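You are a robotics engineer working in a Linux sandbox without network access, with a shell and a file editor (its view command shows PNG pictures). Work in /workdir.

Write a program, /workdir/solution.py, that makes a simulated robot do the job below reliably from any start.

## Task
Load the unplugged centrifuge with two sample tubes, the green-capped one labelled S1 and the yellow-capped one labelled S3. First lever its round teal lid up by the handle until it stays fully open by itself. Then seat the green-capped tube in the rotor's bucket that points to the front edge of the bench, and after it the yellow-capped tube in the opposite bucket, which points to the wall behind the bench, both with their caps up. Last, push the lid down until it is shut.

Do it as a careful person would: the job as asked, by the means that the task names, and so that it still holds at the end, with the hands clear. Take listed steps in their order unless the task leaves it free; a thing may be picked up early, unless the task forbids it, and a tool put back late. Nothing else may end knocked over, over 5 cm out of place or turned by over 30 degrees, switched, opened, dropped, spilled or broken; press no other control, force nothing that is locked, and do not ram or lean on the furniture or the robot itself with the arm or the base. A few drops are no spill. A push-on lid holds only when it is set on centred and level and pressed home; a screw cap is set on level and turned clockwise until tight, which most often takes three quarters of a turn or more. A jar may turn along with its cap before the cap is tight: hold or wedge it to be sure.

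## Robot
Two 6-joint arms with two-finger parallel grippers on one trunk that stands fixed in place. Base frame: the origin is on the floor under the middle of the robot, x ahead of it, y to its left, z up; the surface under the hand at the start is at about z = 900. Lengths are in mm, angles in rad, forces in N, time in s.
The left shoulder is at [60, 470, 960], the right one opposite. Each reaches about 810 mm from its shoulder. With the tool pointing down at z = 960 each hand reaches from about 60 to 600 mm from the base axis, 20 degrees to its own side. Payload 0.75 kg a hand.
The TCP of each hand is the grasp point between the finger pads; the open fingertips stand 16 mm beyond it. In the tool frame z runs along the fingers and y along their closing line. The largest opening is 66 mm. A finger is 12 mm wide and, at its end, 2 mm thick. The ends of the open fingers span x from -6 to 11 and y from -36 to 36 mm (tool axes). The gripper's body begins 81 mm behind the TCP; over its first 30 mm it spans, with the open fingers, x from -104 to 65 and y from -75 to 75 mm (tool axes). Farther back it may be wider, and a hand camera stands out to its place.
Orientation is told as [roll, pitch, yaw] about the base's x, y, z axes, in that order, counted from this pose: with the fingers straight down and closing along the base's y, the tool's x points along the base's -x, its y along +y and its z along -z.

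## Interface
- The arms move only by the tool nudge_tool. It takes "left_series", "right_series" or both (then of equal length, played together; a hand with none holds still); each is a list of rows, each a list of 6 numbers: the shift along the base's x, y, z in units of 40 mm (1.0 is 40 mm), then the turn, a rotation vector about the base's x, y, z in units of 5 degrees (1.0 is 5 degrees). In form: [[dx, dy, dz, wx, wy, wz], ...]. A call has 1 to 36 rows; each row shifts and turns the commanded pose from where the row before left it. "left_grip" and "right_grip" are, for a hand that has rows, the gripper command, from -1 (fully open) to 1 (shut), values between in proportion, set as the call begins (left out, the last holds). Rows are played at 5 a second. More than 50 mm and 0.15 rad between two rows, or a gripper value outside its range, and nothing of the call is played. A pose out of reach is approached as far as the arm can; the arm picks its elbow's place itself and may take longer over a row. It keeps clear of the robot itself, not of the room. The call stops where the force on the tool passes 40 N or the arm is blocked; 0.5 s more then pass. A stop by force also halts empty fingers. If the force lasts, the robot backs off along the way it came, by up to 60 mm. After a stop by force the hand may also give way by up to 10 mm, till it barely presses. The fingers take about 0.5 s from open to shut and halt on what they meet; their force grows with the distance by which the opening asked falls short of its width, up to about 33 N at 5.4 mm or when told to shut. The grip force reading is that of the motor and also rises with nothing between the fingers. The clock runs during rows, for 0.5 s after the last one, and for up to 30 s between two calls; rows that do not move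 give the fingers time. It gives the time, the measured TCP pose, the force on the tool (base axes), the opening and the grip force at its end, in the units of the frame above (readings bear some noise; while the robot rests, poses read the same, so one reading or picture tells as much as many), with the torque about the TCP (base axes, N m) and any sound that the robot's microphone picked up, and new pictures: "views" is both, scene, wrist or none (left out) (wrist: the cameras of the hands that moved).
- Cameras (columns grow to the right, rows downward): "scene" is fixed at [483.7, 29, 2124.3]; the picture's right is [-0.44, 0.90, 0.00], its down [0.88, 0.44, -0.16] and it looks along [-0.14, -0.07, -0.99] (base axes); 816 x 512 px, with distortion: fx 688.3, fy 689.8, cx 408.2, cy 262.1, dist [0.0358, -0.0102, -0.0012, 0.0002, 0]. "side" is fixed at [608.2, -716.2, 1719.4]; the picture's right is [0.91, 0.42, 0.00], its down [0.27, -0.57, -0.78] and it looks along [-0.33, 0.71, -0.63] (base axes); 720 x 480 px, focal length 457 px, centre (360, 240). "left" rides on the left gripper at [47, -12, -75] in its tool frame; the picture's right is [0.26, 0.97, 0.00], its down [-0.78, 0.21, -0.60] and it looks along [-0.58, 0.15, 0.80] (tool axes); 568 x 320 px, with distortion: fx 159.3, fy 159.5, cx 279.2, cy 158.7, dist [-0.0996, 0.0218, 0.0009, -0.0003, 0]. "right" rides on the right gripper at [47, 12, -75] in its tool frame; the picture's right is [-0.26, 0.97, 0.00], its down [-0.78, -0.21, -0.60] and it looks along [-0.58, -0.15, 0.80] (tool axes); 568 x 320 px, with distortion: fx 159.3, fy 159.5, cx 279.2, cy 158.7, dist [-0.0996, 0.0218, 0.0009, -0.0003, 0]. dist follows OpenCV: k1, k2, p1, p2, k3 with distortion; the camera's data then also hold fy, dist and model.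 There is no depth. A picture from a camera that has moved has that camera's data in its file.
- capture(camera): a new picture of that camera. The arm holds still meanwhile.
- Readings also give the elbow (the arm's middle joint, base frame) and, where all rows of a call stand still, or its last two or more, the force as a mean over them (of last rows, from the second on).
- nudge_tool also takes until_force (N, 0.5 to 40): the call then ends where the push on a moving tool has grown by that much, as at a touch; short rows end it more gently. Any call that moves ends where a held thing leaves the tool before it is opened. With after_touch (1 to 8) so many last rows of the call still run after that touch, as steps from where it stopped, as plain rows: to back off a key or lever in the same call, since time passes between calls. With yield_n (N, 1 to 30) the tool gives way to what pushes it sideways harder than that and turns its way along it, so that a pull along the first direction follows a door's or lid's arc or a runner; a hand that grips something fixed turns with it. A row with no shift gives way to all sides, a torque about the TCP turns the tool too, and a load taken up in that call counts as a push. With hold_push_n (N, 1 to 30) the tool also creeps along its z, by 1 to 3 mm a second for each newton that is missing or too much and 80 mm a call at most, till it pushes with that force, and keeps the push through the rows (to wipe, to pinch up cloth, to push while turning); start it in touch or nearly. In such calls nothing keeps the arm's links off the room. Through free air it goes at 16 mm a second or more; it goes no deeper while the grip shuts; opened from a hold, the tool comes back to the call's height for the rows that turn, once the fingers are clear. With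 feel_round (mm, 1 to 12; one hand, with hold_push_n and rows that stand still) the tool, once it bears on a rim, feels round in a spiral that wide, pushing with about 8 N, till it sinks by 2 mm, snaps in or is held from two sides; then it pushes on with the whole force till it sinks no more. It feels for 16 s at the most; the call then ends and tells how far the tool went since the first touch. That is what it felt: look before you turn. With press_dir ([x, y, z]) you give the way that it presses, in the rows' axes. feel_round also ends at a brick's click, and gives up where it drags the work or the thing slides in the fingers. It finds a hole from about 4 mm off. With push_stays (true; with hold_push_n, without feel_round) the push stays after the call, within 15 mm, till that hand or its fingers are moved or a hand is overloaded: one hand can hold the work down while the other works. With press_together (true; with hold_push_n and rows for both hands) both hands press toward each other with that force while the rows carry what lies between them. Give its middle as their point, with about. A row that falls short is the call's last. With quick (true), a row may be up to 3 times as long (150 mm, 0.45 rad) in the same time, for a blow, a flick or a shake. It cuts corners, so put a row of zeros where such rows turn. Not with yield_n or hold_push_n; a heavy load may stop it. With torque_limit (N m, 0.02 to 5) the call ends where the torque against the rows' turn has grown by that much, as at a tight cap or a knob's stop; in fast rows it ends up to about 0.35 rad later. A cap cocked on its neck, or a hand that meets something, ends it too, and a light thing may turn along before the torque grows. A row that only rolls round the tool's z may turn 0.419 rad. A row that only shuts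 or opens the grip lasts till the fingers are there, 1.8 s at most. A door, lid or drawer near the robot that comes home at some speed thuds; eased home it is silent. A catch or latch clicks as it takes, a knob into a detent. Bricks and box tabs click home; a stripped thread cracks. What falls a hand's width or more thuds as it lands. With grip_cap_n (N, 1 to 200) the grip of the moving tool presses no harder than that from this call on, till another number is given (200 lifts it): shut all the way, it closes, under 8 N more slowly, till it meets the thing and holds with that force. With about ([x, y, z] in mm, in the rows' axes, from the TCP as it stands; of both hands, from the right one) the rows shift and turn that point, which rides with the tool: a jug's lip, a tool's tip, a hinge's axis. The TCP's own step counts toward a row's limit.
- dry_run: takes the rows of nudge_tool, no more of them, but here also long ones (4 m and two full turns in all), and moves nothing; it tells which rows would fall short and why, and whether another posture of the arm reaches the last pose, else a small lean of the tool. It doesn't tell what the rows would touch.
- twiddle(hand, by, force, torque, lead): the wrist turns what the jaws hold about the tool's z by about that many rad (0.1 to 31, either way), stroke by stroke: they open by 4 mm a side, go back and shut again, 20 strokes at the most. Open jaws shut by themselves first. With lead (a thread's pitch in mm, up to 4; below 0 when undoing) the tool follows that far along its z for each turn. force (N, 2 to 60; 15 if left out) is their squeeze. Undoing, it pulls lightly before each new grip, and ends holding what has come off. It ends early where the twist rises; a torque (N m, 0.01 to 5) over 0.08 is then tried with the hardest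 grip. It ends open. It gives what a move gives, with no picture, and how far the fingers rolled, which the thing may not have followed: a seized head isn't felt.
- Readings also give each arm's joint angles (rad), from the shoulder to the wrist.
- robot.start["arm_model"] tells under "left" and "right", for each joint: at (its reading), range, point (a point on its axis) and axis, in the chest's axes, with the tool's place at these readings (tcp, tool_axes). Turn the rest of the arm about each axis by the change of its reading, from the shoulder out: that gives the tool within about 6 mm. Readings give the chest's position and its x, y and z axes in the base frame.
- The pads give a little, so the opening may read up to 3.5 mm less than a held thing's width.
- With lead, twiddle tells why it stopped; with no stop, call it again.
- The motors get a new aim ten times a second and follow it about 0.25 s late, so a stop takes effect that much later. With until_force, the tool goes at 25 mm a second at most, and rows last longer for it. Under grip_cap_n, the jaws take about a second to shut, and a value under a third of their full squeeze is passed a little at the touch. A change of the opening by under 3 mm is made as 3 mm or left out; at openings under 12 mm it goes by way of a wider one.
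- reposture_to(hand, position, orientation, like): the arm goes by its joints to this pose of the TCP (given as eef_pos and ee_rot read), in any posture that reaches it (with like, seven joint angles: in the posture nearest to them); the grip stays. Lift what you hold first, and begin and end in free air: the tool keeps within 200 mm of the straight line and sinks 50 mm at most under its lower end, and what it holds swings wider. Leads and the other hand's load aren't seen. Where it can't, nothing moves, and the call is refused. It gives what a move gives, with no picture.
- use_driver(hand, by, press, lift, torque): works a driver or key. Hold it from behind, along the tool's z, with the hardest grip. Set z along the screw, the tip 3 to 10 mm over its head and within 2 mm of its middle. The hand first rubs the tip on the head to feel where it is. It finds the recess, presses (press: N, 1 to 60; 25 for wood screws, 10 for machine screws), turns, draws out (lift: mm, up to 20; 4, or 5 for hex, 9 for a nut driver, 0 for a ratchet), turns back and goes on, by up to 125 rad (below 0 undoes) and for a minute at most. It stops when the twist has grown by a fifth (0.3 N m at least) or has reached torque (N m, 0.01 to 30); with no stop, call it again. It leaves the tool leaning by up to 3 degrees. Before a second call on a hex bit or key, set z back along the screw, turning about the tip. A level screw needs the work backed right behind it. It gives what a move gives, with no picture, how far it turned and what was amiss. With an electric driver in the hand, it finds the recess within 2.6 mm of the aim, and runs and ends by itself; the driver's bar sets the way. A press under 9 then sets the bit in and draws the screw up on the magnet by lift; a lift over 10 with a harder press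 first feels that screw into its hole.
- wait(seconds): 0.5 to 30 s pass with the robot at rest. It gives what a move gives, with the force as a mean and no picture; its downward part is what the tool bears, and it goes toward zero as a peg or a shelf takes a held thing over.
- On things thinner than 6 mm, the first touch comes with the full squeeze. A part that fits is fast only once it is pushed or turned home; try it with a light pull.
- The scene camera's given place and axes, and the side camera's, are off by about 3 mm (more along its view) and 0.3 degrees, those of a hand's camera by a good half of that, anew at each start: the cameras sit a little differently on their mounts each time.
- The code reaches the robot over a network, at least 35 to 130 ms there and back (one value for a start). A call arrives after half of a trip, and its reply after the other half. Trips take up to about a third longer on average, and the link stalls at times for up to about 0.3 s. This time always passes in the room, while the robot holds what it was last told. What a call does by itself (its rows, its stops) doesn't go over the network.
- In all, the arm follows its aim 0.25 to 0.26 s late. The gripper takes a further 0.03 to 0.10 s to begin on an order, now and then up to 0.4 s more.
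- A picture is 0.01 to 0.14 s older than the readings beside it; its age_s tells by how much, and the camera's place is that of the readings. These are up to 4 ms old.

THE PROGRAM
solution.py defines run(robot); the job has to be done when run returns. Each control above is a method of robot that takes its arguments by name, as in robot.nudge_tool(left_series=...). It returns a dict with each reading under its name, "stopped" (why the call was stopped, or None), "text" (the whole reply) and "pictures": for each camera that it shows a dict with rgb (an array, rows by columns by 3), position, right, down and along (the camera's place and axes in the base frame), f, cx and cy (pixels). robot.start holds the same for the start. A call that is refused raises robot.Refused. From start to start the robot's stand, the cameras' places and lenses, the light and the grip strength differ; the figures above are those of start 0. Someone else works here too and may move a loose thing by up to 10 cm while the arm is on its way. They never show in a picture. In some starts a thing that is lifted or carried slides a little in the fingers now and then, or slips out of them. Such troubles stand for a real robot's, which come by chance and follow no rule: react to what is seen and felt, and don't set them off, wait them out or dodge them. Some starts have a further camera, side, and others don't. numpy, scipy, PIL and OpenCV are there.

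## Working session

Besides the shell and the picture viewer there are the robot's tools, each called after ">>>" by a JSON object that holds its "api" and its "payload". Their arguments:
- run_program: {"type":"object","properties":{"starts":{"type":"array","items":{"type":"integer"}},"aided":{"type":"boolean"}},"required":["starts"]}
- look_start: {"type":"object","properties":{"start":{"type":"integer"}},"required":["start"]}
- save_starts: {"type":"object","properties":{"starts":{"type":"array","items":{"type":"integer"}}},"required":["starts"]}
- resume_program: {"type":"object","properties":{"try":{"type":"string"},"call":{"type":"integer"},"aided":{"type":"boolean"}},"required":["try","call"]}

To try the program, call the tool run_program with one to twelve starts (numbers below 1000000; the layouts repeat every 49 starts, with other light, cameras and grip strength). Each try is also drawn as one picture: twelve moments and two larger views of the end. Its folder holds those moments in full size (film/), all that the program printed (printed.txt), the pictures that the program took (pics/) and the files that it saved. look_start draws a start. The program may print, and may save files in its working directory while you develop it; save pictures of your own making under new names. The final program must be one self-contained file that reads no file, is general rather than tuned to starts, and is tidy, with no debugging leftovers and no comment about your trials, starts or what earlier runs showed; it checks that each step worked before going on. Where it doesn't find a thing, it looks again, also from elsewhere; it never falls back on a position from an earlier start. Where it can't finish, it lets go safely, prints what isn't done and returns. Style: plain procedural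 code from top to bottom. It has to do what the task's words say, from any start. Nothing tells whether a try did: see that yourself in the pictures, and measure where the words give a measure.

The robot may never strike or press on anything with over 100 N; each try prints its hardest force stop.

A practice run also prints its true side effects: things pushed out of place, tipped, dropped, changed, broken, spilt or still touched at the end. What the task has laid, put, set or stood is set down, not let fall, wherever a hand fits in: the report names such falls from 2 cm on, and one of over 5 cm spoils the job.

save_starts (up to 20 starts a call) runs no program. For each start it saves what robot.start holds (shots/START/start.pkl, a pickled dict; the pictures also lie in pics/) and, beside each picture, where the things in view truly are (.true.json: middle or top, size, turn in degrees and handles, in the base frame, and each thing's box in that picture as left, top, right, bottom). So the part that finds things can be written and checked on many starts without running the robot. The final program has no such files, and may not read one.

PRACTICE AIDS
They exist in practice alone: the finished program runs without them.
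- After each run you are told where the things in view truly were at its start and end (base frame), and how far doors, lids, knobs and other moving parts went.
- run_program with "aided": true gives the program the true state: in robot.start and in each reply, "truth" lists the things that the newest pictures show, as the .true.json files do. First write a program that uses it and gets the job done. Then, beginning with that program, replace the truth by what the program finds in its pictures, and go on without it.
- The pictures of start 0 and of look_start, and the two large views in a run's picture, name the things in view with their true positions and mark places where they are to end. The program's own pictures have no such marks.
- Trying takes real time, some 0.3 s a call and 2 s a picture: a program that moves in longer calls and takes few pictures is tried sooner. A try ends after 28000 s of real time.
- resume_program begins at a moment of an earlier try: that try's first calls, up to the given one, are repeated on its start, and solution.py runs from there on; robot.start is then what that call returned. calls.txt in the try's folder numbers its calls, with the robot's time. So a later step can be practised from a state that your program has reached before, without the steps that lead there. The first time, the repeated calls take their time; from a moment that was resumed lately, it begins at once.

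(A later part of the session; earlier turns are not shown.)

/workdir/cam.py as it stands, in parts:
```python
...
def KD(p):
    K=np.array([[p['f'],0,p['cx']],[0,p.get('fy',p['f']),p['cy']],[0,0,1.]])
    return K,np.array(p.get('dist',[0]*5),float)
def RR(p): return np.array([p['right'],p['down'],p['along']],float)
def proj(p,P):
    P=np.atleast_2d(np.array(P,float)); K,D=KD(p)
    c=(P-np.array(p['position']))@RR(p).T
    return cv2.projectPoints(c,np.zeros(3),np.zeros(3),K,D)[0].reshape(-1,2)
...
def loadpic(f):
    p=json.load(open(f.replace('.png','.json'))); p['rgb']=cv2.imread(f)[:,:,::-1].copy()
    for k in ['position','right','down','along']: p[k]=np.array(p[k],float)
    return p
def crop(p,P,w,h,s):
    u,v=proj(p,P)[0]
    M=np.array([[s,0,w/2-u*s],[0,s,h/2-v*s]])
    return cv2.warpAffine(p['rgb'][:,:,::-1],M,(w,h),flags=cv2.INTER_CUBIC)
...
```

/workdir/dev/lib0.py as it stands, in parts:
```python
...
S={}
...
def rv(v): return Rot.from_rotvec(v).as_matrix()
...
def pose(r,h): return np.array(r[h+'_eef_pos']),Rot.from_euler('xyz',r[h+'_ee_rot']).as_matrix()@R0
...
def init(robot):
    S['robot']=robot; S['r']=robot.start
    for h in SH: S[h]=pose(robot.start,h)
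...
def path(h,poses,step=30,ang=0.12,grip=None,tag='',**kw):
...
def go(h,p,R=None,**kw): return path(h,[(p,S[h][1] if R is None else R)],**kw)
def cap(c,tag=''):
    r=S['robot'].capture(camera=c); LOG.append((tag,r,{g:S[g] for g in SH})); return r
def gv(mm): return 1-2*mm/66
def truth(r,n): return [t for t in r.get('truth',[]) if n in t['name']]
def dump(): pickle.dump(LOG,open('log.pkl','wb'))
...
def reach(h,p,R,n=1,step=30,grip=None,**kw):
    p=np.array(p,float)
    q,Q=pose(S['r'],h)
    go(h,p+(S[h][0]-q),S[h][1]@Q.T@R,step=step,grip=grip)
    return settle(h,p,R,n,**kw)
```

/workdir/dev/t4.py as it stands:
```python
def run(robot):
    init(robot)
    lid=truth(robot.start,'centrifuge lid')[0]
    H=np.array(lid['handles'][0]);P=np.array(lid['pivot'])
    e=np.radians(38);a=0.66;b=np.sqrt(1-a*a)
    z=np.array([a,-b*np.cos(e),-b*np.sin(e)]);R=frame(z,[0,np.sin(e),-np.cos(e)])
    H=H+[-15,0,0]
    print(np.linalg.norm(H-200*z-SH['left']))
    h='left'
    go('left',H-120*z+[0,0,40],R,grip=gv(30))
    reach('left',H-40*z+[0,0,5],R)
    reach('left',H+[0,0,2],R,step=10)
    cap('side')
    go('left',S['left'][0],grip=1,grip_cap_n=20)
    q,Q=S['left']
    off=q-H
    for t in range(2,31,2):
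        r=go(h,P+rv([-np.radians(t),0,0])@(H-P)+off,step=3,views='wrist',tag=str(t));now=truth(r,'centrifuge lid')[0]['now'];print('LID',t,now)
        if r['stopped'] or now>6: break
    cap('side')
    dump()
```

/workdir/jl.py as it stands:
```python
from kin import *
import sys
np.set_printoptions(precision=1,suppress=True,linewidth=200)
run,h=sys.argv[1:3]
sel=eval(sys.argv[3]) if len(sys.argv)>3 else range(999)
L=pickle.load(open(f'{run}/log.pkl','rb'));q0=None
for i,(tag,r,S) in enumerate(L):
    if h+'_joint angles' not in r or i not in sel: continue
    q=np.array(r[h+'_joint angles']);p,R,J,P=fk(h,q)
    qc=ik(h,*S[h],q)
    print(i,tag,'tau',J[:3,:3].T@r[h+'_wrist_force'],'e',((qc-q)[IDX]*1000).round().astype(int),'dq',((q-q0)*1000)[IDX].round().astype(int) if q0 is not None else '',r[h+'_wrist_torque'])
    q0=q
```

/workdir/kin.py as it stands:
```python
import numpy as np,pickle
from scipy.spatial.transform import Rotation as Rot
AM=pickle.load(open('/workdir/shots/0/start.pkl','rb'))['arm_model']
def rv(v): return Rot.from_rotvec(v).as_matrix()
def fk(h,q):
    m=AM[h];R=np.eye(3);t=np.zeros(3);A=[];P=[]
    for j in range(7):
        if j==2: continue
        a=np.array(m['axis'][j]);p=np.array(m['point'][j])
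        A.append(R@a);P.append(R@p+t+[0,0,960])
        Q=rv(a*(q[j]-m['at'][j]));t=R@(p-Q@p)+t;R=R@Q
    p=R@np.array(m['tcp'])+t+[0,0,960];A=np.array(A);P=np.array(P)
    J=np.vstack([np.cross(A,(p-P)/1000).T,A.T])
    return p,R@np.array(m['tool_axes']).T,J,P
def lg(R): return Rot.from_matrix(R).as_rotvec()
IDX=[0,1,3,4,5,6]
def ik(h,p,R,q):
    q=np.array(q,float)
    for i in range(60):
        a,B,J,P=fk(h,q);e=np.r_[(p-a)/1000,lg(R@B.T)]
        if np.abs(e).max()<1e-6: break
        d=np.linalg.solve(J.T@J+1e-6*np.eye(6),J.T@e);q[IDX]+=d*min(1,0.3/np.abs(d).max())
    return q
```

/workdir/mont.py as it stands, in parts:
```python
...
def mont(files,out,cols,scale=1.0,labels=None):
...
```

>>> {"api": "run_program", "payload": {"starts": [2], "aided": true}}

```text
start 2: the program ran to its end; ended at 18 s after 15 calls; force stops 0; side effects: centrifuge lid is still touched; picture: runs/008_start2/film.png
truly, at the start (base frame, mm): centrifuge lid middle [540.0, 51.0, 1063.0], turned to -0.0 degrees (shut 0.0, open 100.0); sample tube middle [522.0, -200.0, 938.0], turned -90.0 degrees; sample tube middle [522.0, -320.0, 938.0], turned -90.0 degrees; notebook cover middle [490.0, 500.0, 912.0], turned to -0.0 degrees (shut 0.0, open 175.0); notebook middle [490.0, 500.0, 905.0], turned -90.0 degrees; tube cap middle [493.0, -320.0, 938.0], turned -90.0 degrees; bench centrifuge cord middle [557.0, 328.0, 911.0]; tube cap middle [493.0, -200.0, 938.0], turned -90.0 degrees; tube stand middle [540.0, -260.0, 915.0], turned -90.0 degrees; marker pen middle [650.0, 500.0, 909.0], turned -90.0 degrees
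truly, at the end (base frame, mm): centrifuge lid middle [540.0, 52.0, 1077.0], turned to 6.2 degrees (shut 0.0, open 100.0); sample tube middle [522.0, -200.0, 938.0], turned -90.0 degrees; sample tube middle [522.0, -320.0, 938.0], turned -90.0 degrees; centrifuge rotor middle [540.0, 50.0, 994.0], turned to -0.0 degrees (shut 0.0, open 360.0); bench centrifuge middle [540.0, 52.0, 976.0], turned 0.0 degrees; centrifuge start button middle [570.0, -82.0, 942.0], slid to -0.0 (shut 0.0, open 3.0); centrifuge stop button middle [598.0, -82.0, 942.0], slid to -0.0 (shut 0.0, open 3.0); centrifuge mains switch middle [635.0, -84.0, 941.0], turned to -12.0 degrees (shut -12.0, open 12.0); tube cap middle [493.0, -200.0, 938.0], turned -90.0 degrees; tube stand middle [540.0, -260.0, 915.0], turned -90.0 degrees; tube cap middle [493.0, -320.0, 938.0], turned -90.0 degrees; bench centrifuge cord middle [557.0, 328.0, 911.0]
truly, parts that move: centrifuge lid turns from 0 (shut) to 100 (open) degrees: -0 at the start, -0 to 6.2 on the way, 6.2 at the end; notebook cover turns from 0 (shut) to 175 (open) degrees: -0 at the start, -0 to -0 on the way, -0 at the end; centrifuge rotor turns from 0 (shut) to 360 (open) degrees: -0 at the start, -0 to -0 on the way, -0 at the end; centrifuge start button slides from 0 (shut) to 3 (open) mm: -0 at the start, -0 to -0 on the way, -0 at the end; centrifuge stop button slides from 0 (shut) to 3 (open) mm: -0 at the start, -0 to -0 on the way, -0 at the end; centrifuge mains switch turns from -12 (shut) to 12 (open) degrees: -12 at the start, -12 to -12 on the way, -12 at the end
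```

```bash
cd /workdir; d=$(ls -d runs/* | tail -1); grep . $d/printed.txt | sed 's/cmd \[[^]]*\]//g' ; python3 jl.py $d left
```

```text
563.2059435563954
 left t 3.8  err [ 0.3  2.8 -8.2] [1.5 0.9 0.8] F [-10.0, 13.8, -8.3] gap 30.1  
 left t 5.1  err [-3.5  1.2 -8.8] [1.1 0.6 0.4] F [-13.4, 15.1, -6.0] gap 30.1  
 left t 5.9  err [-2.6  0.1 -7.9] [0.9 0.6 0.5] F [-14.2, 17.2, -7.8] gap 30.1  
 left t 7.4  err [-2.4  0.1 -9.9] [0.7 0.7 0.7] F [-16.7, 19.0, -8.7] gap 30.1  
 left t 8.2  err [-1.9  0.8 -8.8] [0.9 0.6 0.8] F [-16.9, 20.3, -7.6] gap 30.1  
 left t 9.9  err [  1.4   3.6 -14.9] [1.8 1.4 0.8] F [-21.4, 26.1, -5.5] gap 9.9  
2 left t 11.0  err [  1.2   2.1 -22.6] [2.  1.8 0.8] F [-17.5, 21.7, -8.4] gap 9.9  
LID 2 0.2
4 left t 12.2  err [  1.3   0.4 -29.2] [2.6 2.4 0.8] F [-21.3, 26.2, -12.2] gap 9.9  
LID 4 0.5
6 left t 13.4  err [  1.3  -1.2 -33.9] [2.8 2.7 0.8] F [-16.9, 20.5, -17.4] gap 9.9  
LID 6 1.2
8 left t 14.5  err [  1.5  -2.7 -36.8] [2.9 2.9 0.7] F [-16.6, 17.6, -16.9] gap 9.9  
LID 8 2.5
10 left t 15.7  err [  1.5  -3.9 -38.1] [3.  3.1 0.7] F [-16.8, 18.1, -16.9] gap 9.9  
LID 10 4.1
12 left t 16.9  err [  1.3  -6.3 -43.2] [3.1 3.2 0.4] F [-10.6, 10.0, -15.8] gap 9.9  
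LID 12 4.7
14 left t 18.0  err [  1.4  -7.8 -44.8] [3.2 3.4 0.4] F [-10.4, 10.3, -16.7] gap 9.9  
LID 14 6.2
0  tau [-1.   0.9  4.9] e [ -1  -4  -7  17 -25 -14] dq  [0.2, 0.29, 0.09]
1  tau [-0.   0.6  4.6] e [ -9   5 -21  31 -10 -31] dq [ -19  237 -119    2 -162    7] [0.27, 0.16, 0.1]
2  tau [-0.7  1.4  5.6] e [ -7   0 -15  29  -9 -30] dq [ -7  14 -26   7  17  -7] [-0.17, -0.26, -0.05]
3  tau [-0.4  2.4  6.1] e [ -6   2 -25  33   1 -37] dq [ -11  145 -161   24   14  -26] [-0.17, -0.19, -0.09]
4  tau [-0.9  1.4  5.6] e [ -6  -2 -17  35  -6 -37] dq [  0   4 -16   2  16  -9] [-0.21, -0.25, -0.09]
6  tau [-1.4 -0.9  5.3] e [  1  -9 -12  19 -21 -18] dq [ -7   7  -5  16  15 -19] [-0.19, -0.3, 0.01]
7 2 tau [-1.4  1.9  6.2] e [  1 -13 -25  20 -11 -21] dq [-2  1 -8 10 13 -9] [-0.23, -0.25, -0.03]
8 4 tau [-1.5  3.7  8.3] e [ -2 -25 -17  17 -24 -21] dq [  0   9 -28  13  35 -12] [-0.28, -0.29, -0.06]
9 6 tau [-1.1  8.2 10.1] e [ -5 -30 -23  21 -18 -28] dq [  0   2 -14   6  17  -5] [-0.26, -0.25, 0.0]
10 8 tau [0.1 8.1 9.6] e [ -5 -35 -22  17 -19 -25] dq [ -3   2 -21  14  23 -14] [-0.29, -0.23, 0.03]
11 10 tau [-0.1  7.8  9.4] e [ -6 -40 -15  19 -21 -27] dq [ -2   1 -25   7  24 -10] [-0.31, -0.25, -0.02]
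12 12 tau [0.6 8.6 8.2] e [ -8 -44 -24  15 -12 -24] dq [ -2   0 -10  13  12 -14] [-0.26, -0.24, -0.05]
13 14 tau [0.4 9.1 8.5] e [-10 -48 -18  13 -16 -20] dq [ -3   0 -23  12  25 -14] [-0.26, -0.26, 0.01]
```

```bash
cd /workdir; python3 - <<'E'
s=open('dev/t4.py').read()
i=s.index('    for t in range(2,31,2)')
s=s[:i]+'''    t0=0
    for t in [10,20,30,40,50,60,70,80,90,96,100,104,108,112]:
        ps=[(P+rv([-np.radians(u),0,0])@(H-P)+off,rv([-np.radians(max(0,u-25))*0.45,0,0])@Q) for u in np.linspace(t0,t,9)[1:]];t0=t
        r=path(h,ps,views='wrist',tag=str(t));now=truth(r,'centrifuge lid')[0]['now']
        d=pose(r,h)[0]-P
        print('LID',t,now,np.degrees(np.arctan2(d[2],-d[1]))-11.2,np.hypot(d[1],d[2]))
        if r['stopped'] or now>99.7: break
    cap('side')
    r=go('left',pose(r,h)[0]+[0,0,5])
    go('left',S['left'][0],grip=gv(30),grip_cap_n=200)
    r=go('left',S['left'][0]-70*S['left'][1][:,2],step=15,views='both')
    cap('side')
    for t in r['truth']:
        if 'bucket' in t['name']: print(t)
    dump()
    print("\\n"*3000)
'''
open('dev/t4.py','w').write(s)
E
cat dev/lib0.py dev/t4.py > solution.py
```

```text
(no output)
```

>>> {"api": "run_program", "payload": {"starts": [2], "aided": true}}

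```text
start 2: the program ran to its end; ended at 20 s after 15 calls; force stops 1, the hardest at 40 N; side effects: none; picture: runs/009_start2/film.png
truly, at the start (base frame, mm): centrifuge lid middle [540.0, 51.0, 1063.0], turned to -0.0 degrees (shut 0.0, open 100.0); sample tube middle [522.0, -200.0, 938.0], turned -90.0 degrees; sample tube middle [522.0, -320.0, 938.0], turned -90.0 degrees; notebook cover middle [490.0, 500.0, 912.0], turned to -0.0 degrees (shut 0.0, open 175.0); notebook middle [490.0, 500.0, 905.0], turned -90.0 degrees; tube cap middle [493.0, -320.0, 938.0], turned -90.0 degrees; bench centrifuge cord middle [557.0, 328.0, 911.0]; tube cap middle [493.0, -200.0, 938.0], turned -90.0 degrees; tube stand middle [540.0, -260.0, 915.0], turned -90.0 degrees; marker pen middle [650.0, 500.0, 909.0], turned -90.0 degrees
truly, at the end (base frame, mm): centrifuge lid middle [540.0, 61.0, 1107.0], turned to 19.7 degrees (shut 0.0, open 100.0); sample tube middle [522.0, -200.0, 938.0], turned -90.0 degrees; sample tube middle [522.0, -320.0, 938.0], turned -90.0 degrees; centrifuge rotor middle [540.0, 50.0, 994.0], turned to 0.0 degrees (shut 0.0, open 360.0); bench centrifuge middle [540.0, 52.0, 976.0], turned 0.0 degrees; centrifuge start button middle [570.0, -82.0, 942.0], slid to -0.0 (shut 0.0, open 3.0); centrifuge stop button middle [598.0, -82.0, 942.0], slid to -0.0 (shut 0.0, open 3.0); centrifuge mains switch middle [635.0, -84.0, 941.0], turned to -12.0 degrees (shut -12.0, open 12.0); tube cap middle [493.0, -320.0, 938.0], turned -90.0 degrees; tube cap middle [493.0, -200.0, 938.0], turned -90.0 degrees; tube stand middle [540.0, -260.0, 915.0], turned -90.0 degrees; bench centrifuge cord middle [557.0,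 328.0, 911.0]
truly, parts that move: centrifuge lid turns from 0 (shut) to 100 (open) degrees: -0 at the start, -0 to 19.7 on the way, 19.7 at the end; notebook cover turns from 0 (shut) to 175 (open) degrees: -0 at the start, -0 to -0 on the way, -0 at the end; centrifuge rotor turns from 0 (shut) to 360 (open) degrees: -0 at the start, -0 to -0 on the way, 0 at the end; centrifuge start button slides from 0 (shut) to 3 (open) mm: -0 at the start, -0 to -0 on the way, -0 at the end; centrifuge stop button slides from 0 (shut) to 3 (open) mm: -0 at the start, -0 to -0 on the way, -0 at the end; centrifuge mains switch turns from -12 (shut) to 12 (open) degrees: -12 at the start, -12 to -12 on the way, -12 at the end
```

```bash
cd /workdir; d=$(ls -d runs/* | tail -1); grep . $d/printed.txt | tail -n +8| sed 's/cmd \[[^]]*\]//g' ; python3 -c "
from cam import *; from mont import *
d='$d/pics/'
import glob
sd=sorted(glob.glob(d+'*side.png'));sc=sorted(glob.glob(d+'*scene.png'))
ims=[crop(loadpic(sd[-1]),[540,60,1100],700,700,2),crop(loadpic(sc[-1]),[540,50,1000],700,700,4.5)]
mont(ims,'m.png',2)"
```

```text
10 left t 11.9  err [  1.   -3.6 -34.2] [2.4 2.8 0.8] F [-18.5, 19.1, -16.1] gap 9.9  
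LID 10 5.0 4.199873246202097 222.17704651921179
20 left t 14.0  err [  1.3 -13.9 -49.4] [3.1 3.6 0.2] F [-4.7, 0.9, -15.4] gap 9.9  
LID 20 10.4 9.728051229460874 221.7274227514495
30 left t 16.2  err [0. 0. 0.] [0. 0. 0.] F [1.8, -1.4, 2.0] gap 9.9 stopped in row 8 (left hand): the force on the tool passed its limit at 40 N (the readings 
LID 30 19.7 19.37719916985461 221.15245872474492
 left t 17.1  err [ 0.2 -0.1 -4.9] [0.4 0.3 0.2] F [-20.0, 21.9, -16.5] gap 9.9  
 left t 18.9  err [-0.3  0.3 -5.9] [0.6 0.6 0.1] F [-14.3, 14.1, -11.6] gap 29.8  
 left t 20.4  err [  5.6  -6.4 -12.4] [ 0.7  0.5 -0.2] F [16.4, -16.2, 9.7] gap 29.8  
```

View /workdir/m.png

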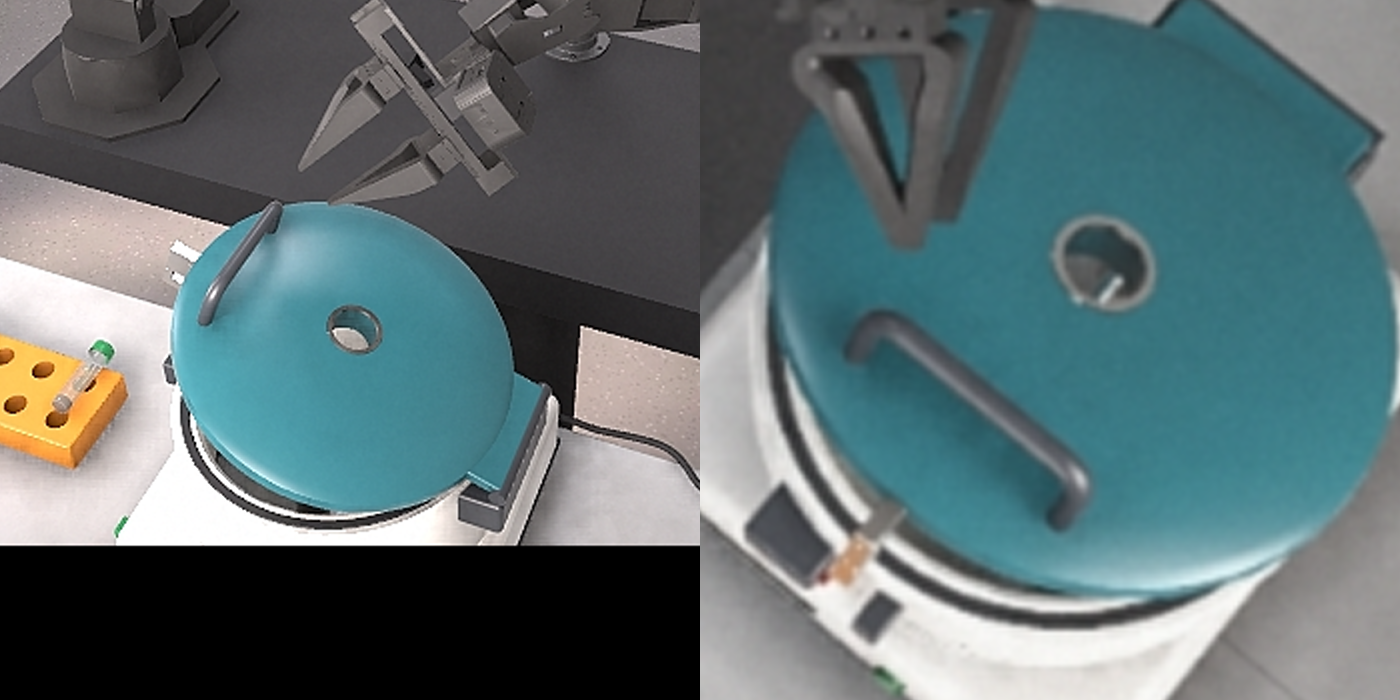

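```bash
cd /workdir; python3 - <<'E'
from kin import *
np.set_printoptions(precision=2,suppress=True,linewidth=200)
def unit(v): v=np.array(v,float); return v/np.linalg.norm(v)
def frame(z,y):
    z=unit(z); y=np.array(y,float); y=unit(y-z*(y@z)); return np.array([np.cross(y,z),y,z]).T
for C in [(440,50),(590,100),(540,50),(440,150)]:
    P=np.array([C[0]-15,C[1]+134,1057.]);H=P+[0,-222,44]
    u=unit(H-[60,470,960]);print(C,u)
    e=np.radians(38);a=u[0];b=np.sqrt(1-a*a)
    z=np.array([a,-b*np.cos(e),-b*np.sin(e)]);R=frame(z,[0,np.sin(e),-np.cos(e)])
    q=np.array([0.88,0.6,0,0.8,-0.3,0.8,1.3])
    for t in [0,10,20,40,60,80,100]:
        k=np.interp(t,[0,20,40,100],[0,20,34,45])
        q=ik('left',P+rv([-np.radians(t),0,0])@(H-P),rv([-np.radians(k),0,0])@R,q)
        _,_,_,J=fk('left',q);print('  ',t,q[IDX],'%.0f'%np.linalg.norm(J[4]-J[1]))
E
sed -i 's/rv(\[-np.radians(max(0,u-25))\*0.45,0,0\])/rv([-np.radians(np.interp(u,[0,20,40,100],[0,20,34,45])),0,0])/' dev/t4.py; cat dev/lib0.py dev/t4.py > solution.py
```

```text
(440, 50) [ 0.57 -0.79  0.22]
   0 [ 0.98  0.34  1.31 -0.25  0.48  1.45] 515
   10 [ 0.95  0.25  1.38 -0.12  0.33  1.41] 502
   20 [0.91 0.17 1.47 0.17 0.19 1.22] 488
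   40 [0.81 0.02 1.6  1.5  0.16 0.02] 463
   60 [ 0.66 -0.14  1.68  1.48  0.31  0.09] 446
   80 [ 0.44 -0.27  1.81  1.62  0.53  0.01] 419
   100 [ 0.16 -0.34  1.96  1.76  0.81 -0.09] 384
(590, 100) [ 0.73 -0.65  0.2 ]
   0 [ 0.76  0.56  1.01 -0.26  0.45  1.34] 556
   10 [ 0.72  0.49  1.07 -0.1   0.34  1.31] 549
   20 [0.68 0.42 1.14 0.18 0.24 1.15] 540
   40 [0.58 0.28 1.25 1.1  0.19 0.42] 524
   60 [0.44 0.17 1.32 1.3  0.32 0.28] 513
   80 [0.25 0.07 1.43 1.53 0.5  0.11] 494
   100 [ 0.05  0.03  1.56  1.73  0.7  -0.04] 470
(540, 50) [ 0.66 -0.72  0.2 ]
   0 [ 0.86  0.57  0.95 -0.23  0.54  1.36] 563
   10 [ 0.83  0.49  1.04 -0.1   0.4   1.34] 553
   20 [0.79 0.41 1.13 0.12 0.27 1.23] 541
   40 [0.7  0.26 1.28 1.07 0.17 0.45] 518
   60 [0.56 0.12 1.38 1.32 0.3  0.25] 502
   80 [ 0.38 -0.    1.53  1.57  0.47  0.06] 477
   100 [ 0.16 -0.07  1.69  1.77  0.69 -0.1 ] 445
(440, 150) [ 0.65 -0.72  0.25]
   0 [ 0.88  0.06  1.71 -0.39  0.31  1.54] 440
   10 [ 0.84 -0.01  1.75 -0.14  0.2   1.39] 433
   20 [ 0.78 -0.08  1.79  0.56  0.11  0.79] 423
   40 [ 0.64 -0.21  1.86  1.65  0.23 -0.14] 409
   60 [ 0.42 -0.33  1.87  1.5   0.45  0.07] 406
   80 [ 0.12 -0.4   1.92  1.58  0.75  0.06] 394
   100 [-0.2  -0.39  2.    1.7   1.07 -0.01] 376
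```

>>> {"api": "run_program", "payload": {"starts": [2], "aided": true}}

```text
start 2: the program ran to its end; ended at 41 s after 24 calls; force stops 0; side effects: none; picture: runs/010_start2/film.png
truly, at the start (base frame, mm): centrifuge lid middle [540.0, 51.0, 1063.0], turned to -0.0 degrees (shut 0.0, open 100.0); sample tube middle [522.0, -200.0, 938.0], turned -90.0 degrees; sample tube middle [522.0, -320.0, 938.0], turned -90.0 degrees; notebook cover middle [490.0, 500.0, 912.0], turned to -0.0 degrees (shut 0.0, open 175.0); notebook middle [490.0, 500.0, 905.0], turned -90.0 degrees; tube cap middle [493.0, -320.0, 938.0], turned -90.0 degrees; bench centrifuge cord middle [557.0, 328.0, 911.0]; tube cap middle [493.0, -200.0, 938.0], turned -90.0 degrees; tube stand middle [540.0, -260.0, 915.0], turned -90.0 degrees; marker pen middle [650.0, 500.0, 909.0], turned -90.0 degrees
truly, at the end (base frame, mm): centrifuge lid middle [540.0, 213.0, 1187.0], turned to 99.9 degrees (shut 0.0, open 100.0); sample tube middle [522.0, -200.0, 938.0], turned -90.0 degrees; left centrifuge bucket top [485.0, 50.0, 980.0], turned 0.0 degrees; sample tube middle [522.0, -320.0, 938.0], turned -90.0 degrees; right centrifuge bucket top [595.0, 50.0, 980.0], turned 0.0 degrees; tube cap middle [493.0, -320.0, 938.0], turned -90.0 degrees; bench centrifuge cord middle [557.0, 328.0, 911.0]; centrifuge rotor middle [540.0, 50.0, 994.0], turned to -0.0 degrees (shut 0.0, open 360.0); notebook cover middle [490.0, 500.0, 912.0], turned to -0.0 degrees (shut 0.0, open 175.0); notebook middle [490.0, 500.0, 905.0], turned -90.0 degrees; tube cap middle [493.0, -200.0, 938.0], turned -90.0 degrees; tube stand middle [540.0, -260.0, 915.0], turned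 -90.0 degrees; bench centrifuge middle [540.0, 52.0, 976.0], turned 0.0 degrees; marker pen middle [650.0, 500.0, 909.0], turned -90.0 degrees
truly, parts that move: centrifuge lid turns from 0 (shut) to 100 (open) degrees: -0 at the start, -0 to 100 on the way, 99.9 at the end; notebook cover turns from 0 (shut) to 175 (open) degrees: -0 at the start, -0 to -0 on the way, -0 at the end; centrifuge rotor turns from 0 (shut) to 360 (open) degrees: -0 at the start, -0 to -0 on the way, -0 at the end; centrifuge start button slides from 0 (shut) to 3 (open) mm: -0 at the start, -0 to -0 on the way, -0 at the end; centrifuge stop button slides from 0 (shut) to 3 (open) mm: -0 at the start, -0 to -0 on the way, -0 at the end; centrifuge mains switch turns from -12 (shut) to 12 (open) degrees: -12 at the start, -12 to -12 on the way, -12 at the end
```

```bash
cd /workdir; d=$(ls -d runs/* | tail -1); grep . $d/printed.txt | tail -n +8| sed 's/cmd \[[^]]*\]//g' | cut -c1-110 ; python3 -c "
from cam import *; from mont import *
d='$d/pics/'
import glob
sd=sorted(glob.glob(d+'*side.png'));sc=sorted(glob.glob(d+'*scene.png'))
ims=[crop(loadpic(sd[-1]),[540,60,1100],700,700,2),crop(loadpic(sc[-1]),[540,50,1000],700,700,4.5)]
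mont(ims,'m.png',2)"
```

```text
10 left t 12.1  err [  1.8  -1.4 -29.1] [4.2 1.9 0.7] F [6.4, -10.0, 14.1] gap 9.9  
LID 10 6.9 5.817509726718267 222.43942995791008
20 left t 14.2  err [  1.3  -4.8 -29.3] [4.5 1.7 0.4] F [6.8, -7.6, 12.8] gap 9.9  
LID 20 17.0 15.58378023521805 222.57982837624795
30 left t 16.5  err [ -0.3 -14.8 -37.7] [ 4.   2.2 -0.6] F [14.4, -14.5, 5.1] gap 9.9  
LID 30 24.1 22.51145718881629 222.87855437434982
40 left t 18.7  err [ -2.1 -22.5 -36. ] [ 2.6  3.  -1.2] F [15.1, -18.2, -2.6] gap 9.9  
LID 40 33.2 31.652189172583842 224.52271599996294
50 left t 20.8  err [ -2.2 -24.7 -31.2] [ 2.1  2.8 -1.8] F [10.5, -17.2, -1.4] gap 9.9  
LID 50 43.5 42.042687699542284 223.9204322968318
60 left t 23.0  err [ -2.1 -21.4 -24.6] [ 1.6  2.6 -1.5] F [11.4, -16.1, 2.5] gap 9.9  
LID 60 54.9 53.70551627152257 223.05416382573986
70 left t 25.1  err [ -1.8 -21.5 -20.8] [ 1.2  2.3 -1.8] F [7.4, -14.6, 2.3] gap 9.9  
LID 70 65.1 64.11411569942595 222.4679752234016
80 left t 27.4  err [ -1.2 -20.4 -17.3] [ 1.   2.3 -1.5] F [6.8, -12.6, 3.9] gap 9.9  
LID 80 75.5 74.69046474950709 221.87045769998306
90 left t 29.6  err [ -1.1 -18.  -14. ] [ 0.9  1.9 -1.7] F [5.2, -10.7, 5.0] gap 9.9  
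LID 90 86.0 85.4539973985431 221.79400352579412
96 left t 31.9  err [ -0.8 -16.8 -12.5] [ 0.5  1.8 -1.8] F [4.5, -9.6, 3.9] gap 9.9  
LID 96 92.3 91.80817700590384 221.68899386302425
100 left t 34.1  err [ -0.8 -16.4 -11.7] [ 0.6  1.9 -1.8] F [5.3, -8.2, 3.8] gap 9.9  
LID 100 96.3 95.92555900351145 221.41725316695616
104 left t 36.3  err [ -1.1 -17.1 -10. ] [ 0.6  1.8 -1.5] F [9.0, -12.3, 5.9] gap 9.9  
LID 104 100.0 99.67976383683849 221.656062402994
 left t 37.1  err [ 0.6 -2.3 -4.1] [ 0.2  1.2 -0.3] F [1.6, 3.3, 4.0] gap 9.9  
 left t 38.9  err [ 0.4 -2.6 -4. ] [ 0.2  1.2 -0.1] F [1.0, 0.7, 0.2] gap 29.8  
 left t 40.4  err [ 7.7 -2.3 -9.1] [0.3 1.6 0.5] F [13.5, -3.7, 3.6] gap 29.8  
{'name': 'left centrifuge bucket', 'top': [485.0, 50.0, 980.0], 'size': [18.0, 18.0], 'yaw': 0.0}
{'name': 'right centrifuge bucket', 'top': [595.0, 50.0, 980.0], 'size': [18.0, 18.0], 'yaw': 0.0}
```

View /workdir/m.png

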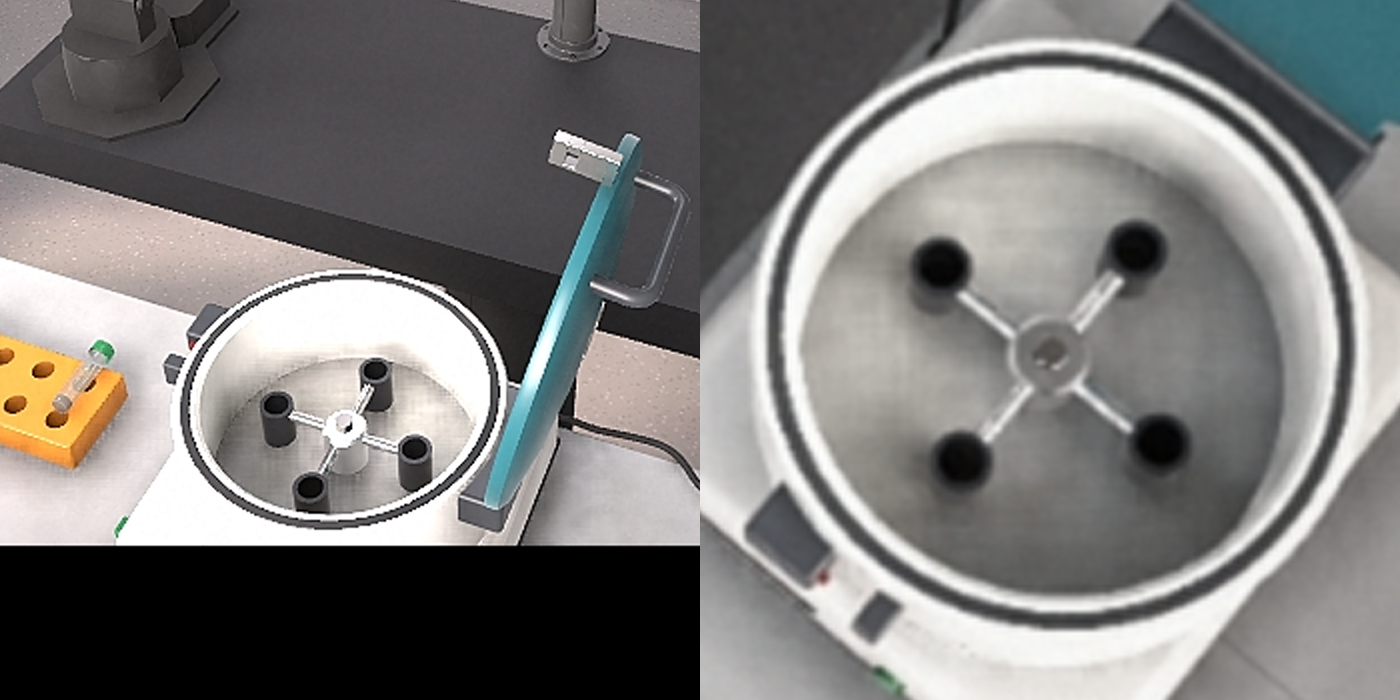

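```bash
cd /workdir; cat >> cam.py <<'E'
def ray(p,uv):
    K,D=KD(p)
    x=cv2.undistortPointsIter(np.array(uv,float).reshape(-1,1,2),K,D,None,None,(3,50,1e-9)).reshape(-1,2)
    d=np.c_[x,np.ones(len(x))]@RR(p); return d/np.linalg.norm(d,axis=1)[:,None]
def tri(obs):
    A=np.zeros((3,3));b=np.zeros(3)
    for p,uv in obs:
        d=ray(p,uv)[0];M=np.eye(3)-np.outer(d,d);A+=M;b+=M@p['position']
    return np.linalg.solve(A,b)
def onz(p,uv,z):
    d=ray(p,uv);return p['position']+d*((z-p['position'][2])/d[:,2])[:,None]
np.set_printoptions(precision=1,suppress=True,linewidth=200)
E
python3 - <<'E'
from cam import *
import glob
d='runs/010_start2/pics/'
sd=loadpic(sorted(glob.glob(d+'*side.png'))[-1]);sc=loadpic(sorted(glob.glob(d+'*scene.png'))[-1])
a=lambda u:proj(sd,[540,60,1100])[0]+(np.array(u)-350)/2
b=lambda u:proj(sc,[540,50,1000])[0]+(np.array(u)-[1050,350])/4.5
for u,v in [((376,369),(941,267)),((277,404),(963,460)),((311,486),(1161,441)),((414,447),(1137,247)),((347,427),(1048,351))]:
    print(tri([(sd,a(u)),(sc,b(v))]))
for v in [(1050,38),(1050,52),(1050,68),(1050,82),(1050,596),(1050,610),(1050,628),(1050,641)]: print(onz(sc,b(v),1053)[0]-[540,50,0],np.linalg.norm(onz(sc,b(v),1053)[0]-onz(sc,b((1060,340)),1053)[0]))
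E
cat > dev/t5.py <<'E'
def tool(az,t):
    az,t=np.radians([az,t]);d=np.array([np.cos(az),np.sin(az),0])
    return frame(d*np.sin(t)-[0,0,np.cos(t)],[-d[1],d[0],0])
def run(robot):
    init(robot)
    C=np.array([540,50,0.])
    h='left'
    go(h,[340,330,1270],tool(-30,50))
    go(h,[350,100,1230],tool(-50,40))
    for p,az,t in [([-70,5,1150],-42,40),([-55,0,1110],-42,35),([-10,0,1130],-40,50),([55,0,1110],-38,52),([55,0,1085],-38,50)]:
        reach(h,C+p,tool(az,t),views='both');cap('side')
    reach(h,C+[0,0,1160],tool(-40,50))
    reach(h,[380,30,1200],tool(-50,45),grip=gv(20))
    reach('right',[380,-120,1180],tool(50,75),grip=gv(20),views='both');cap('left');cap('side')
    dump()
    print("\n"*3000)
E
cat dev/lib0.py dev/t5.py > solution.py; tail -3 runs/010_start2/calls.txt
```

```text
[ 485.    47.8 1012.1]
[ 540.3   -6.7 1012. ]
[ 594.9   48.4 1012.5]
[ 540.1  102.9 1013.2]
[ 538.6   49.  1008.8]
[ -74.    84.8 1053. ] 119.17575737195304
[ -70.5   80.4 1053. ] 113.52142795918809
[ -66.5   75.3 1053. ] 107.075497220455
[ -63.   71. 1053.] 101.44948608422352
[  60.6  -83.7 1053. ] 96.61984918737237
[  63.8  -87.7 1053. ] 101.77239337473472
[  67.9  -92.9 1053. ] 108.37968293150023
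[  70.9  -96.6 1053. ] 113.1393983073539
22 38.9 s nudge_tool
23 40.4 s nudge_tool
24 40.5 s capture
```

>>> {"api": "resume_program", "payload": {"try": "010_start2", "call": 23, "aided": true}}

```text
start 2: the program ran to its end; ended at 65 s after 25 calls; force stops 0; side effects: none; picture: runs/011_start2/film.png
truly, at the start (base frame, mm): centrifuge lid middle [540.0, 51.0, 1063.0], turned to -0.0 degrees (shut 0.0, open 100.0); sample tube middle [522.0, -200.0, 938.0], turned -90.0 degrees; sample tube middle [522.0, -320.0, 938.0], turned -90.0 degrees; notebook cover middle [490.0, 500.0, 912.0], turned to -0.0 degrees (shut 0.0, open 175.0); notebook middle [490.0, 500.0, 905.0], turned -90.0 degrees; tube cap middle [493.0, -320.0, 938.0], turned -90.0 degrees; bench centrifuge cord middle [557.0, 328.0, 911.0]; tube cap middle [493.0, -200.0, 938.0], turned -90.0 degrees; tube stand middle [540.0, -260.0, 915.0], turned -90.0 degrees; marker pen middle [650.0, 500.0, 909.0], turned -90.0 degrees
truly, at the end (base frame, mm): centrifuge lid middle [540.0, 213.0, 1187.0], turned to 100.0 degrees (shut 0.0, open 100.0); sample tube middle [522.0, -200.0, 938.0], turned -90.0 degrees; left centrifuge bucket top [485.0, 50.0, 980.0], turned 0.0 degrees; sample tube middle [522.0, -320.0, 938.0], turned -90.0 degrees; right centrifuge bucket top [595.0, 50.0, 980.0], turned 0.0 degrees; centrifuge rotor middle [540.0, 50.0, 994.0], turned to -0.0 degrees (shut 0.0, open 360.0); tube cap middle [493.0, -200.0, 938.0], turned -90.0 degrees; centrifuge start button middle [570.0, -82.0, 942.0], slid to -0.0 (shut 0.0, open 3.0); bench centrifuge middle [540.0, 52.0, 976.0], turned 0.0 degrees; centrifuge stop button middle [598.0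, -82.0, 942.0], slid to -0.0 (shut 0.0, open 3.0); tube cap middle [493.0, -320.0, 938.0], turned -90.0 degrees; tube stand middle [540.0, -260.0, 915.0], turned -90.0 degrees; centrifuge mains switch middle [635.0, -84.0, 941.0], turned to -12.0 degrees (shut -12.0, open 12.0)
truly, parts that move: centrifuge lid turns from 0 (shut) to 100 (open) degrees: -0 at the start, -0 to 100 on the way, 100 at the end; notebook cover turns from 0 (shut) to 175 (open) degrees: -0 at the start, -0 to -0 on the way, -0 at the end; centrifuge rotor turns from 0 (shut) to 360 (open) degrees: -0 at the start, -0 to -0 on the way, -0 at the end; centrifuge start button slides from 0 (shut) to 3 (open) mm: -0 at the start, -0 to -0 on the way, -0 at the end; centrifuge stop button slides from 0 (shut) to 3 (open) mm: -0 at the start, -0 to -0 on the way, -0 at the end; centrifuge mains switch turns from -12 (shut) to 12 (open) degrees: -12 at the start, -12 to -12 on the way, -12 at the end
```

```bash
cd /workdir; d=$(ls -d runs/* | tail -1); python3 -c "
from cam import *; from mont import *
d='$d/pics/'
import glob
sd=sorted(glob.glob(d+'*side.png'));lf=sorted(glob.glob(d+'*left.png'));rt=sorted(glob.glob(d+'*right.png'))
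print(lf[-6:],sd[-6:])
ims=[cv2.resize(cv2.imread(f),None,fx=1.25,fy=1.25,interpolation=2) for f in [lf[-5],lf[-2],lf[-1],rt[-1]]]
ims+=[crop(loadpic(sd[-2]),[520,80,1100],710,400,2),crop(loadpic(sd[-1]),[340,-40,1200],710,400,2)]
mont(ims,'m.png',2)"
```

```text
['runs/011_start2/pics/035_left.png', 'runs/011_start2/pics/038_left.png', 'runs/011_start2/pics/041_left.png', 'runs/011_start2/pics/044_left.png', 'runs/011_start2/pics/047_left.png', 'runs/011_start2/pics/056_left.png'] ['runs/011_start2/pics/036_side.png', 'runs/011_start2/pics/039_side.png', 'runs/011_start2/pics/042_side.png', 'runs/011_start2/pics/045_side.png', 'runs/011_start2/pics/048_side.png', 'runs/011_start2/pics/057_side.png']
```

View /workdir/m.png

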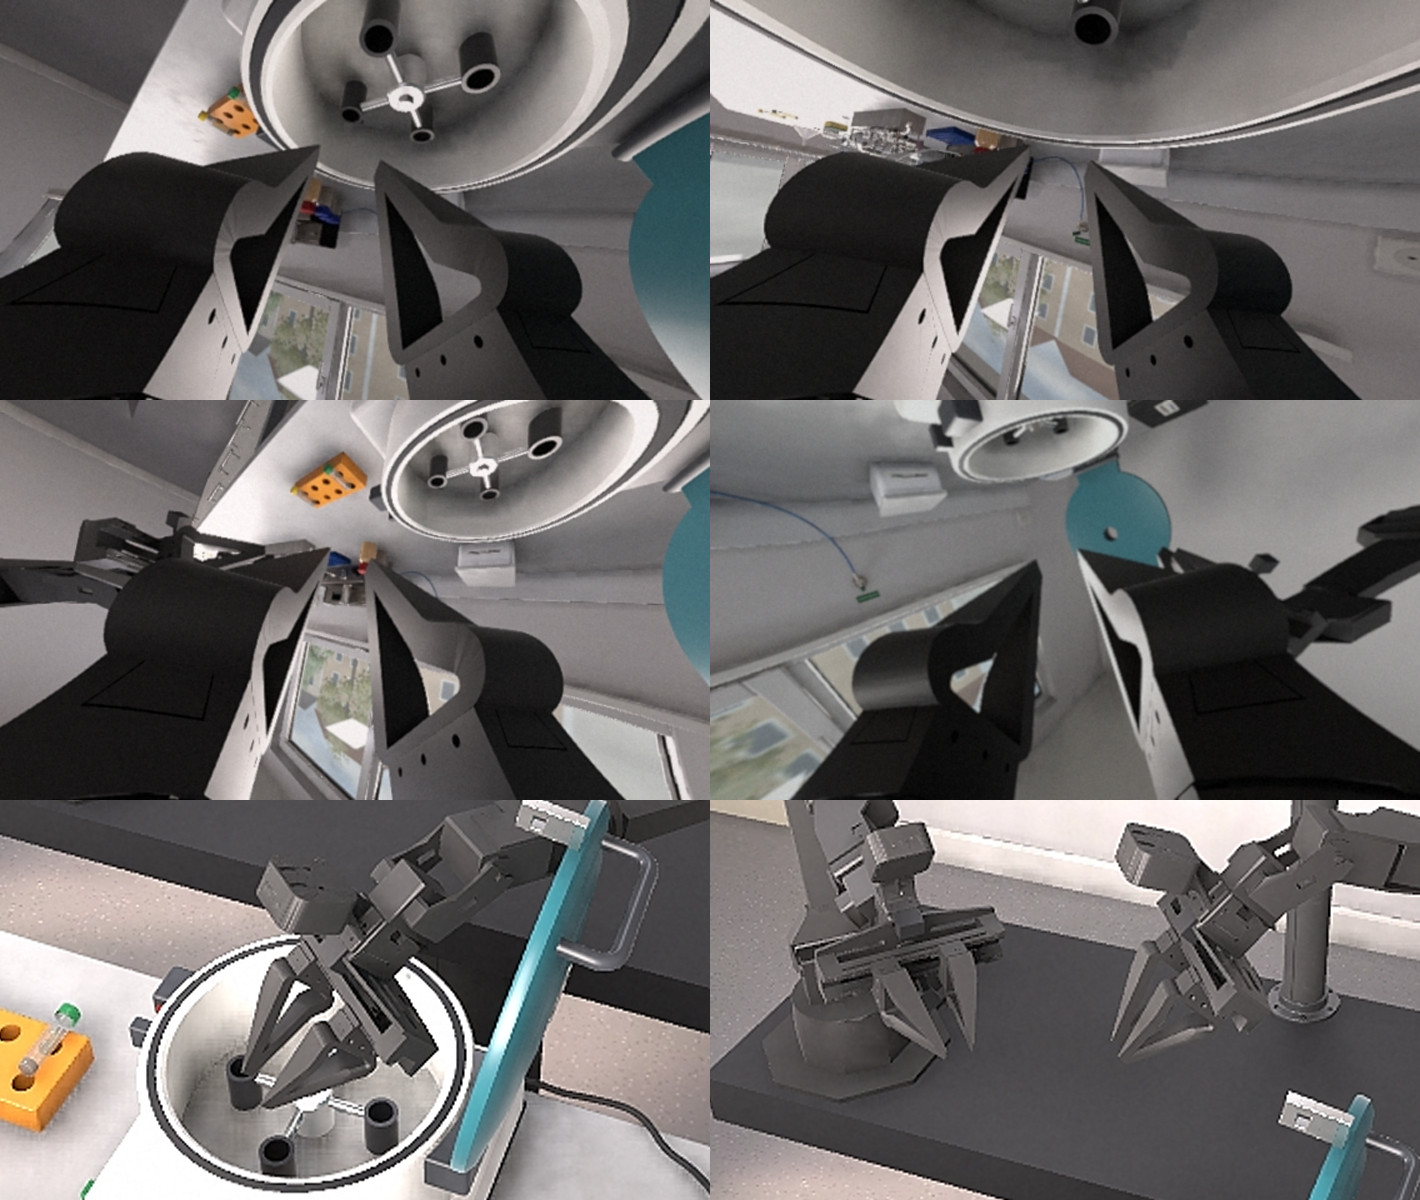

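```bash
cd /workdir; python3 -c "
from cam import *; from mont import *
ims=[]
for f in ['runs/004_start2/pics/023_right.png',sorted(__import__('glob').glob('runs/011_start2/pics/*right.png'))[-1]]:
    p=loadpic(f);im=cv2.resize((255*(p['rgb'][:,:,::-1]/255.)**0.6).astype('uint8'),None,fx=2.5,fy=2.5,interpolation=2)
    for u in range(0,568,20):
        cv2.putText(im,str(u),(int(u*2.5)-8,215),0,0.35,(0,0,255),1)
        for v in range(100,320,20):
            cv2.circle(im,(int(u*2.5+.75),int(v*2.5+.75)),1,(0,0,255),-1)
            if u==0: cv2.putText(im,str(v),(0,int(v*2.5)),0,0.35,(0,0,255),1)
    ims.append(im[200:])
mont(ims,'m.png',1)"
```

```text
(no output)
```

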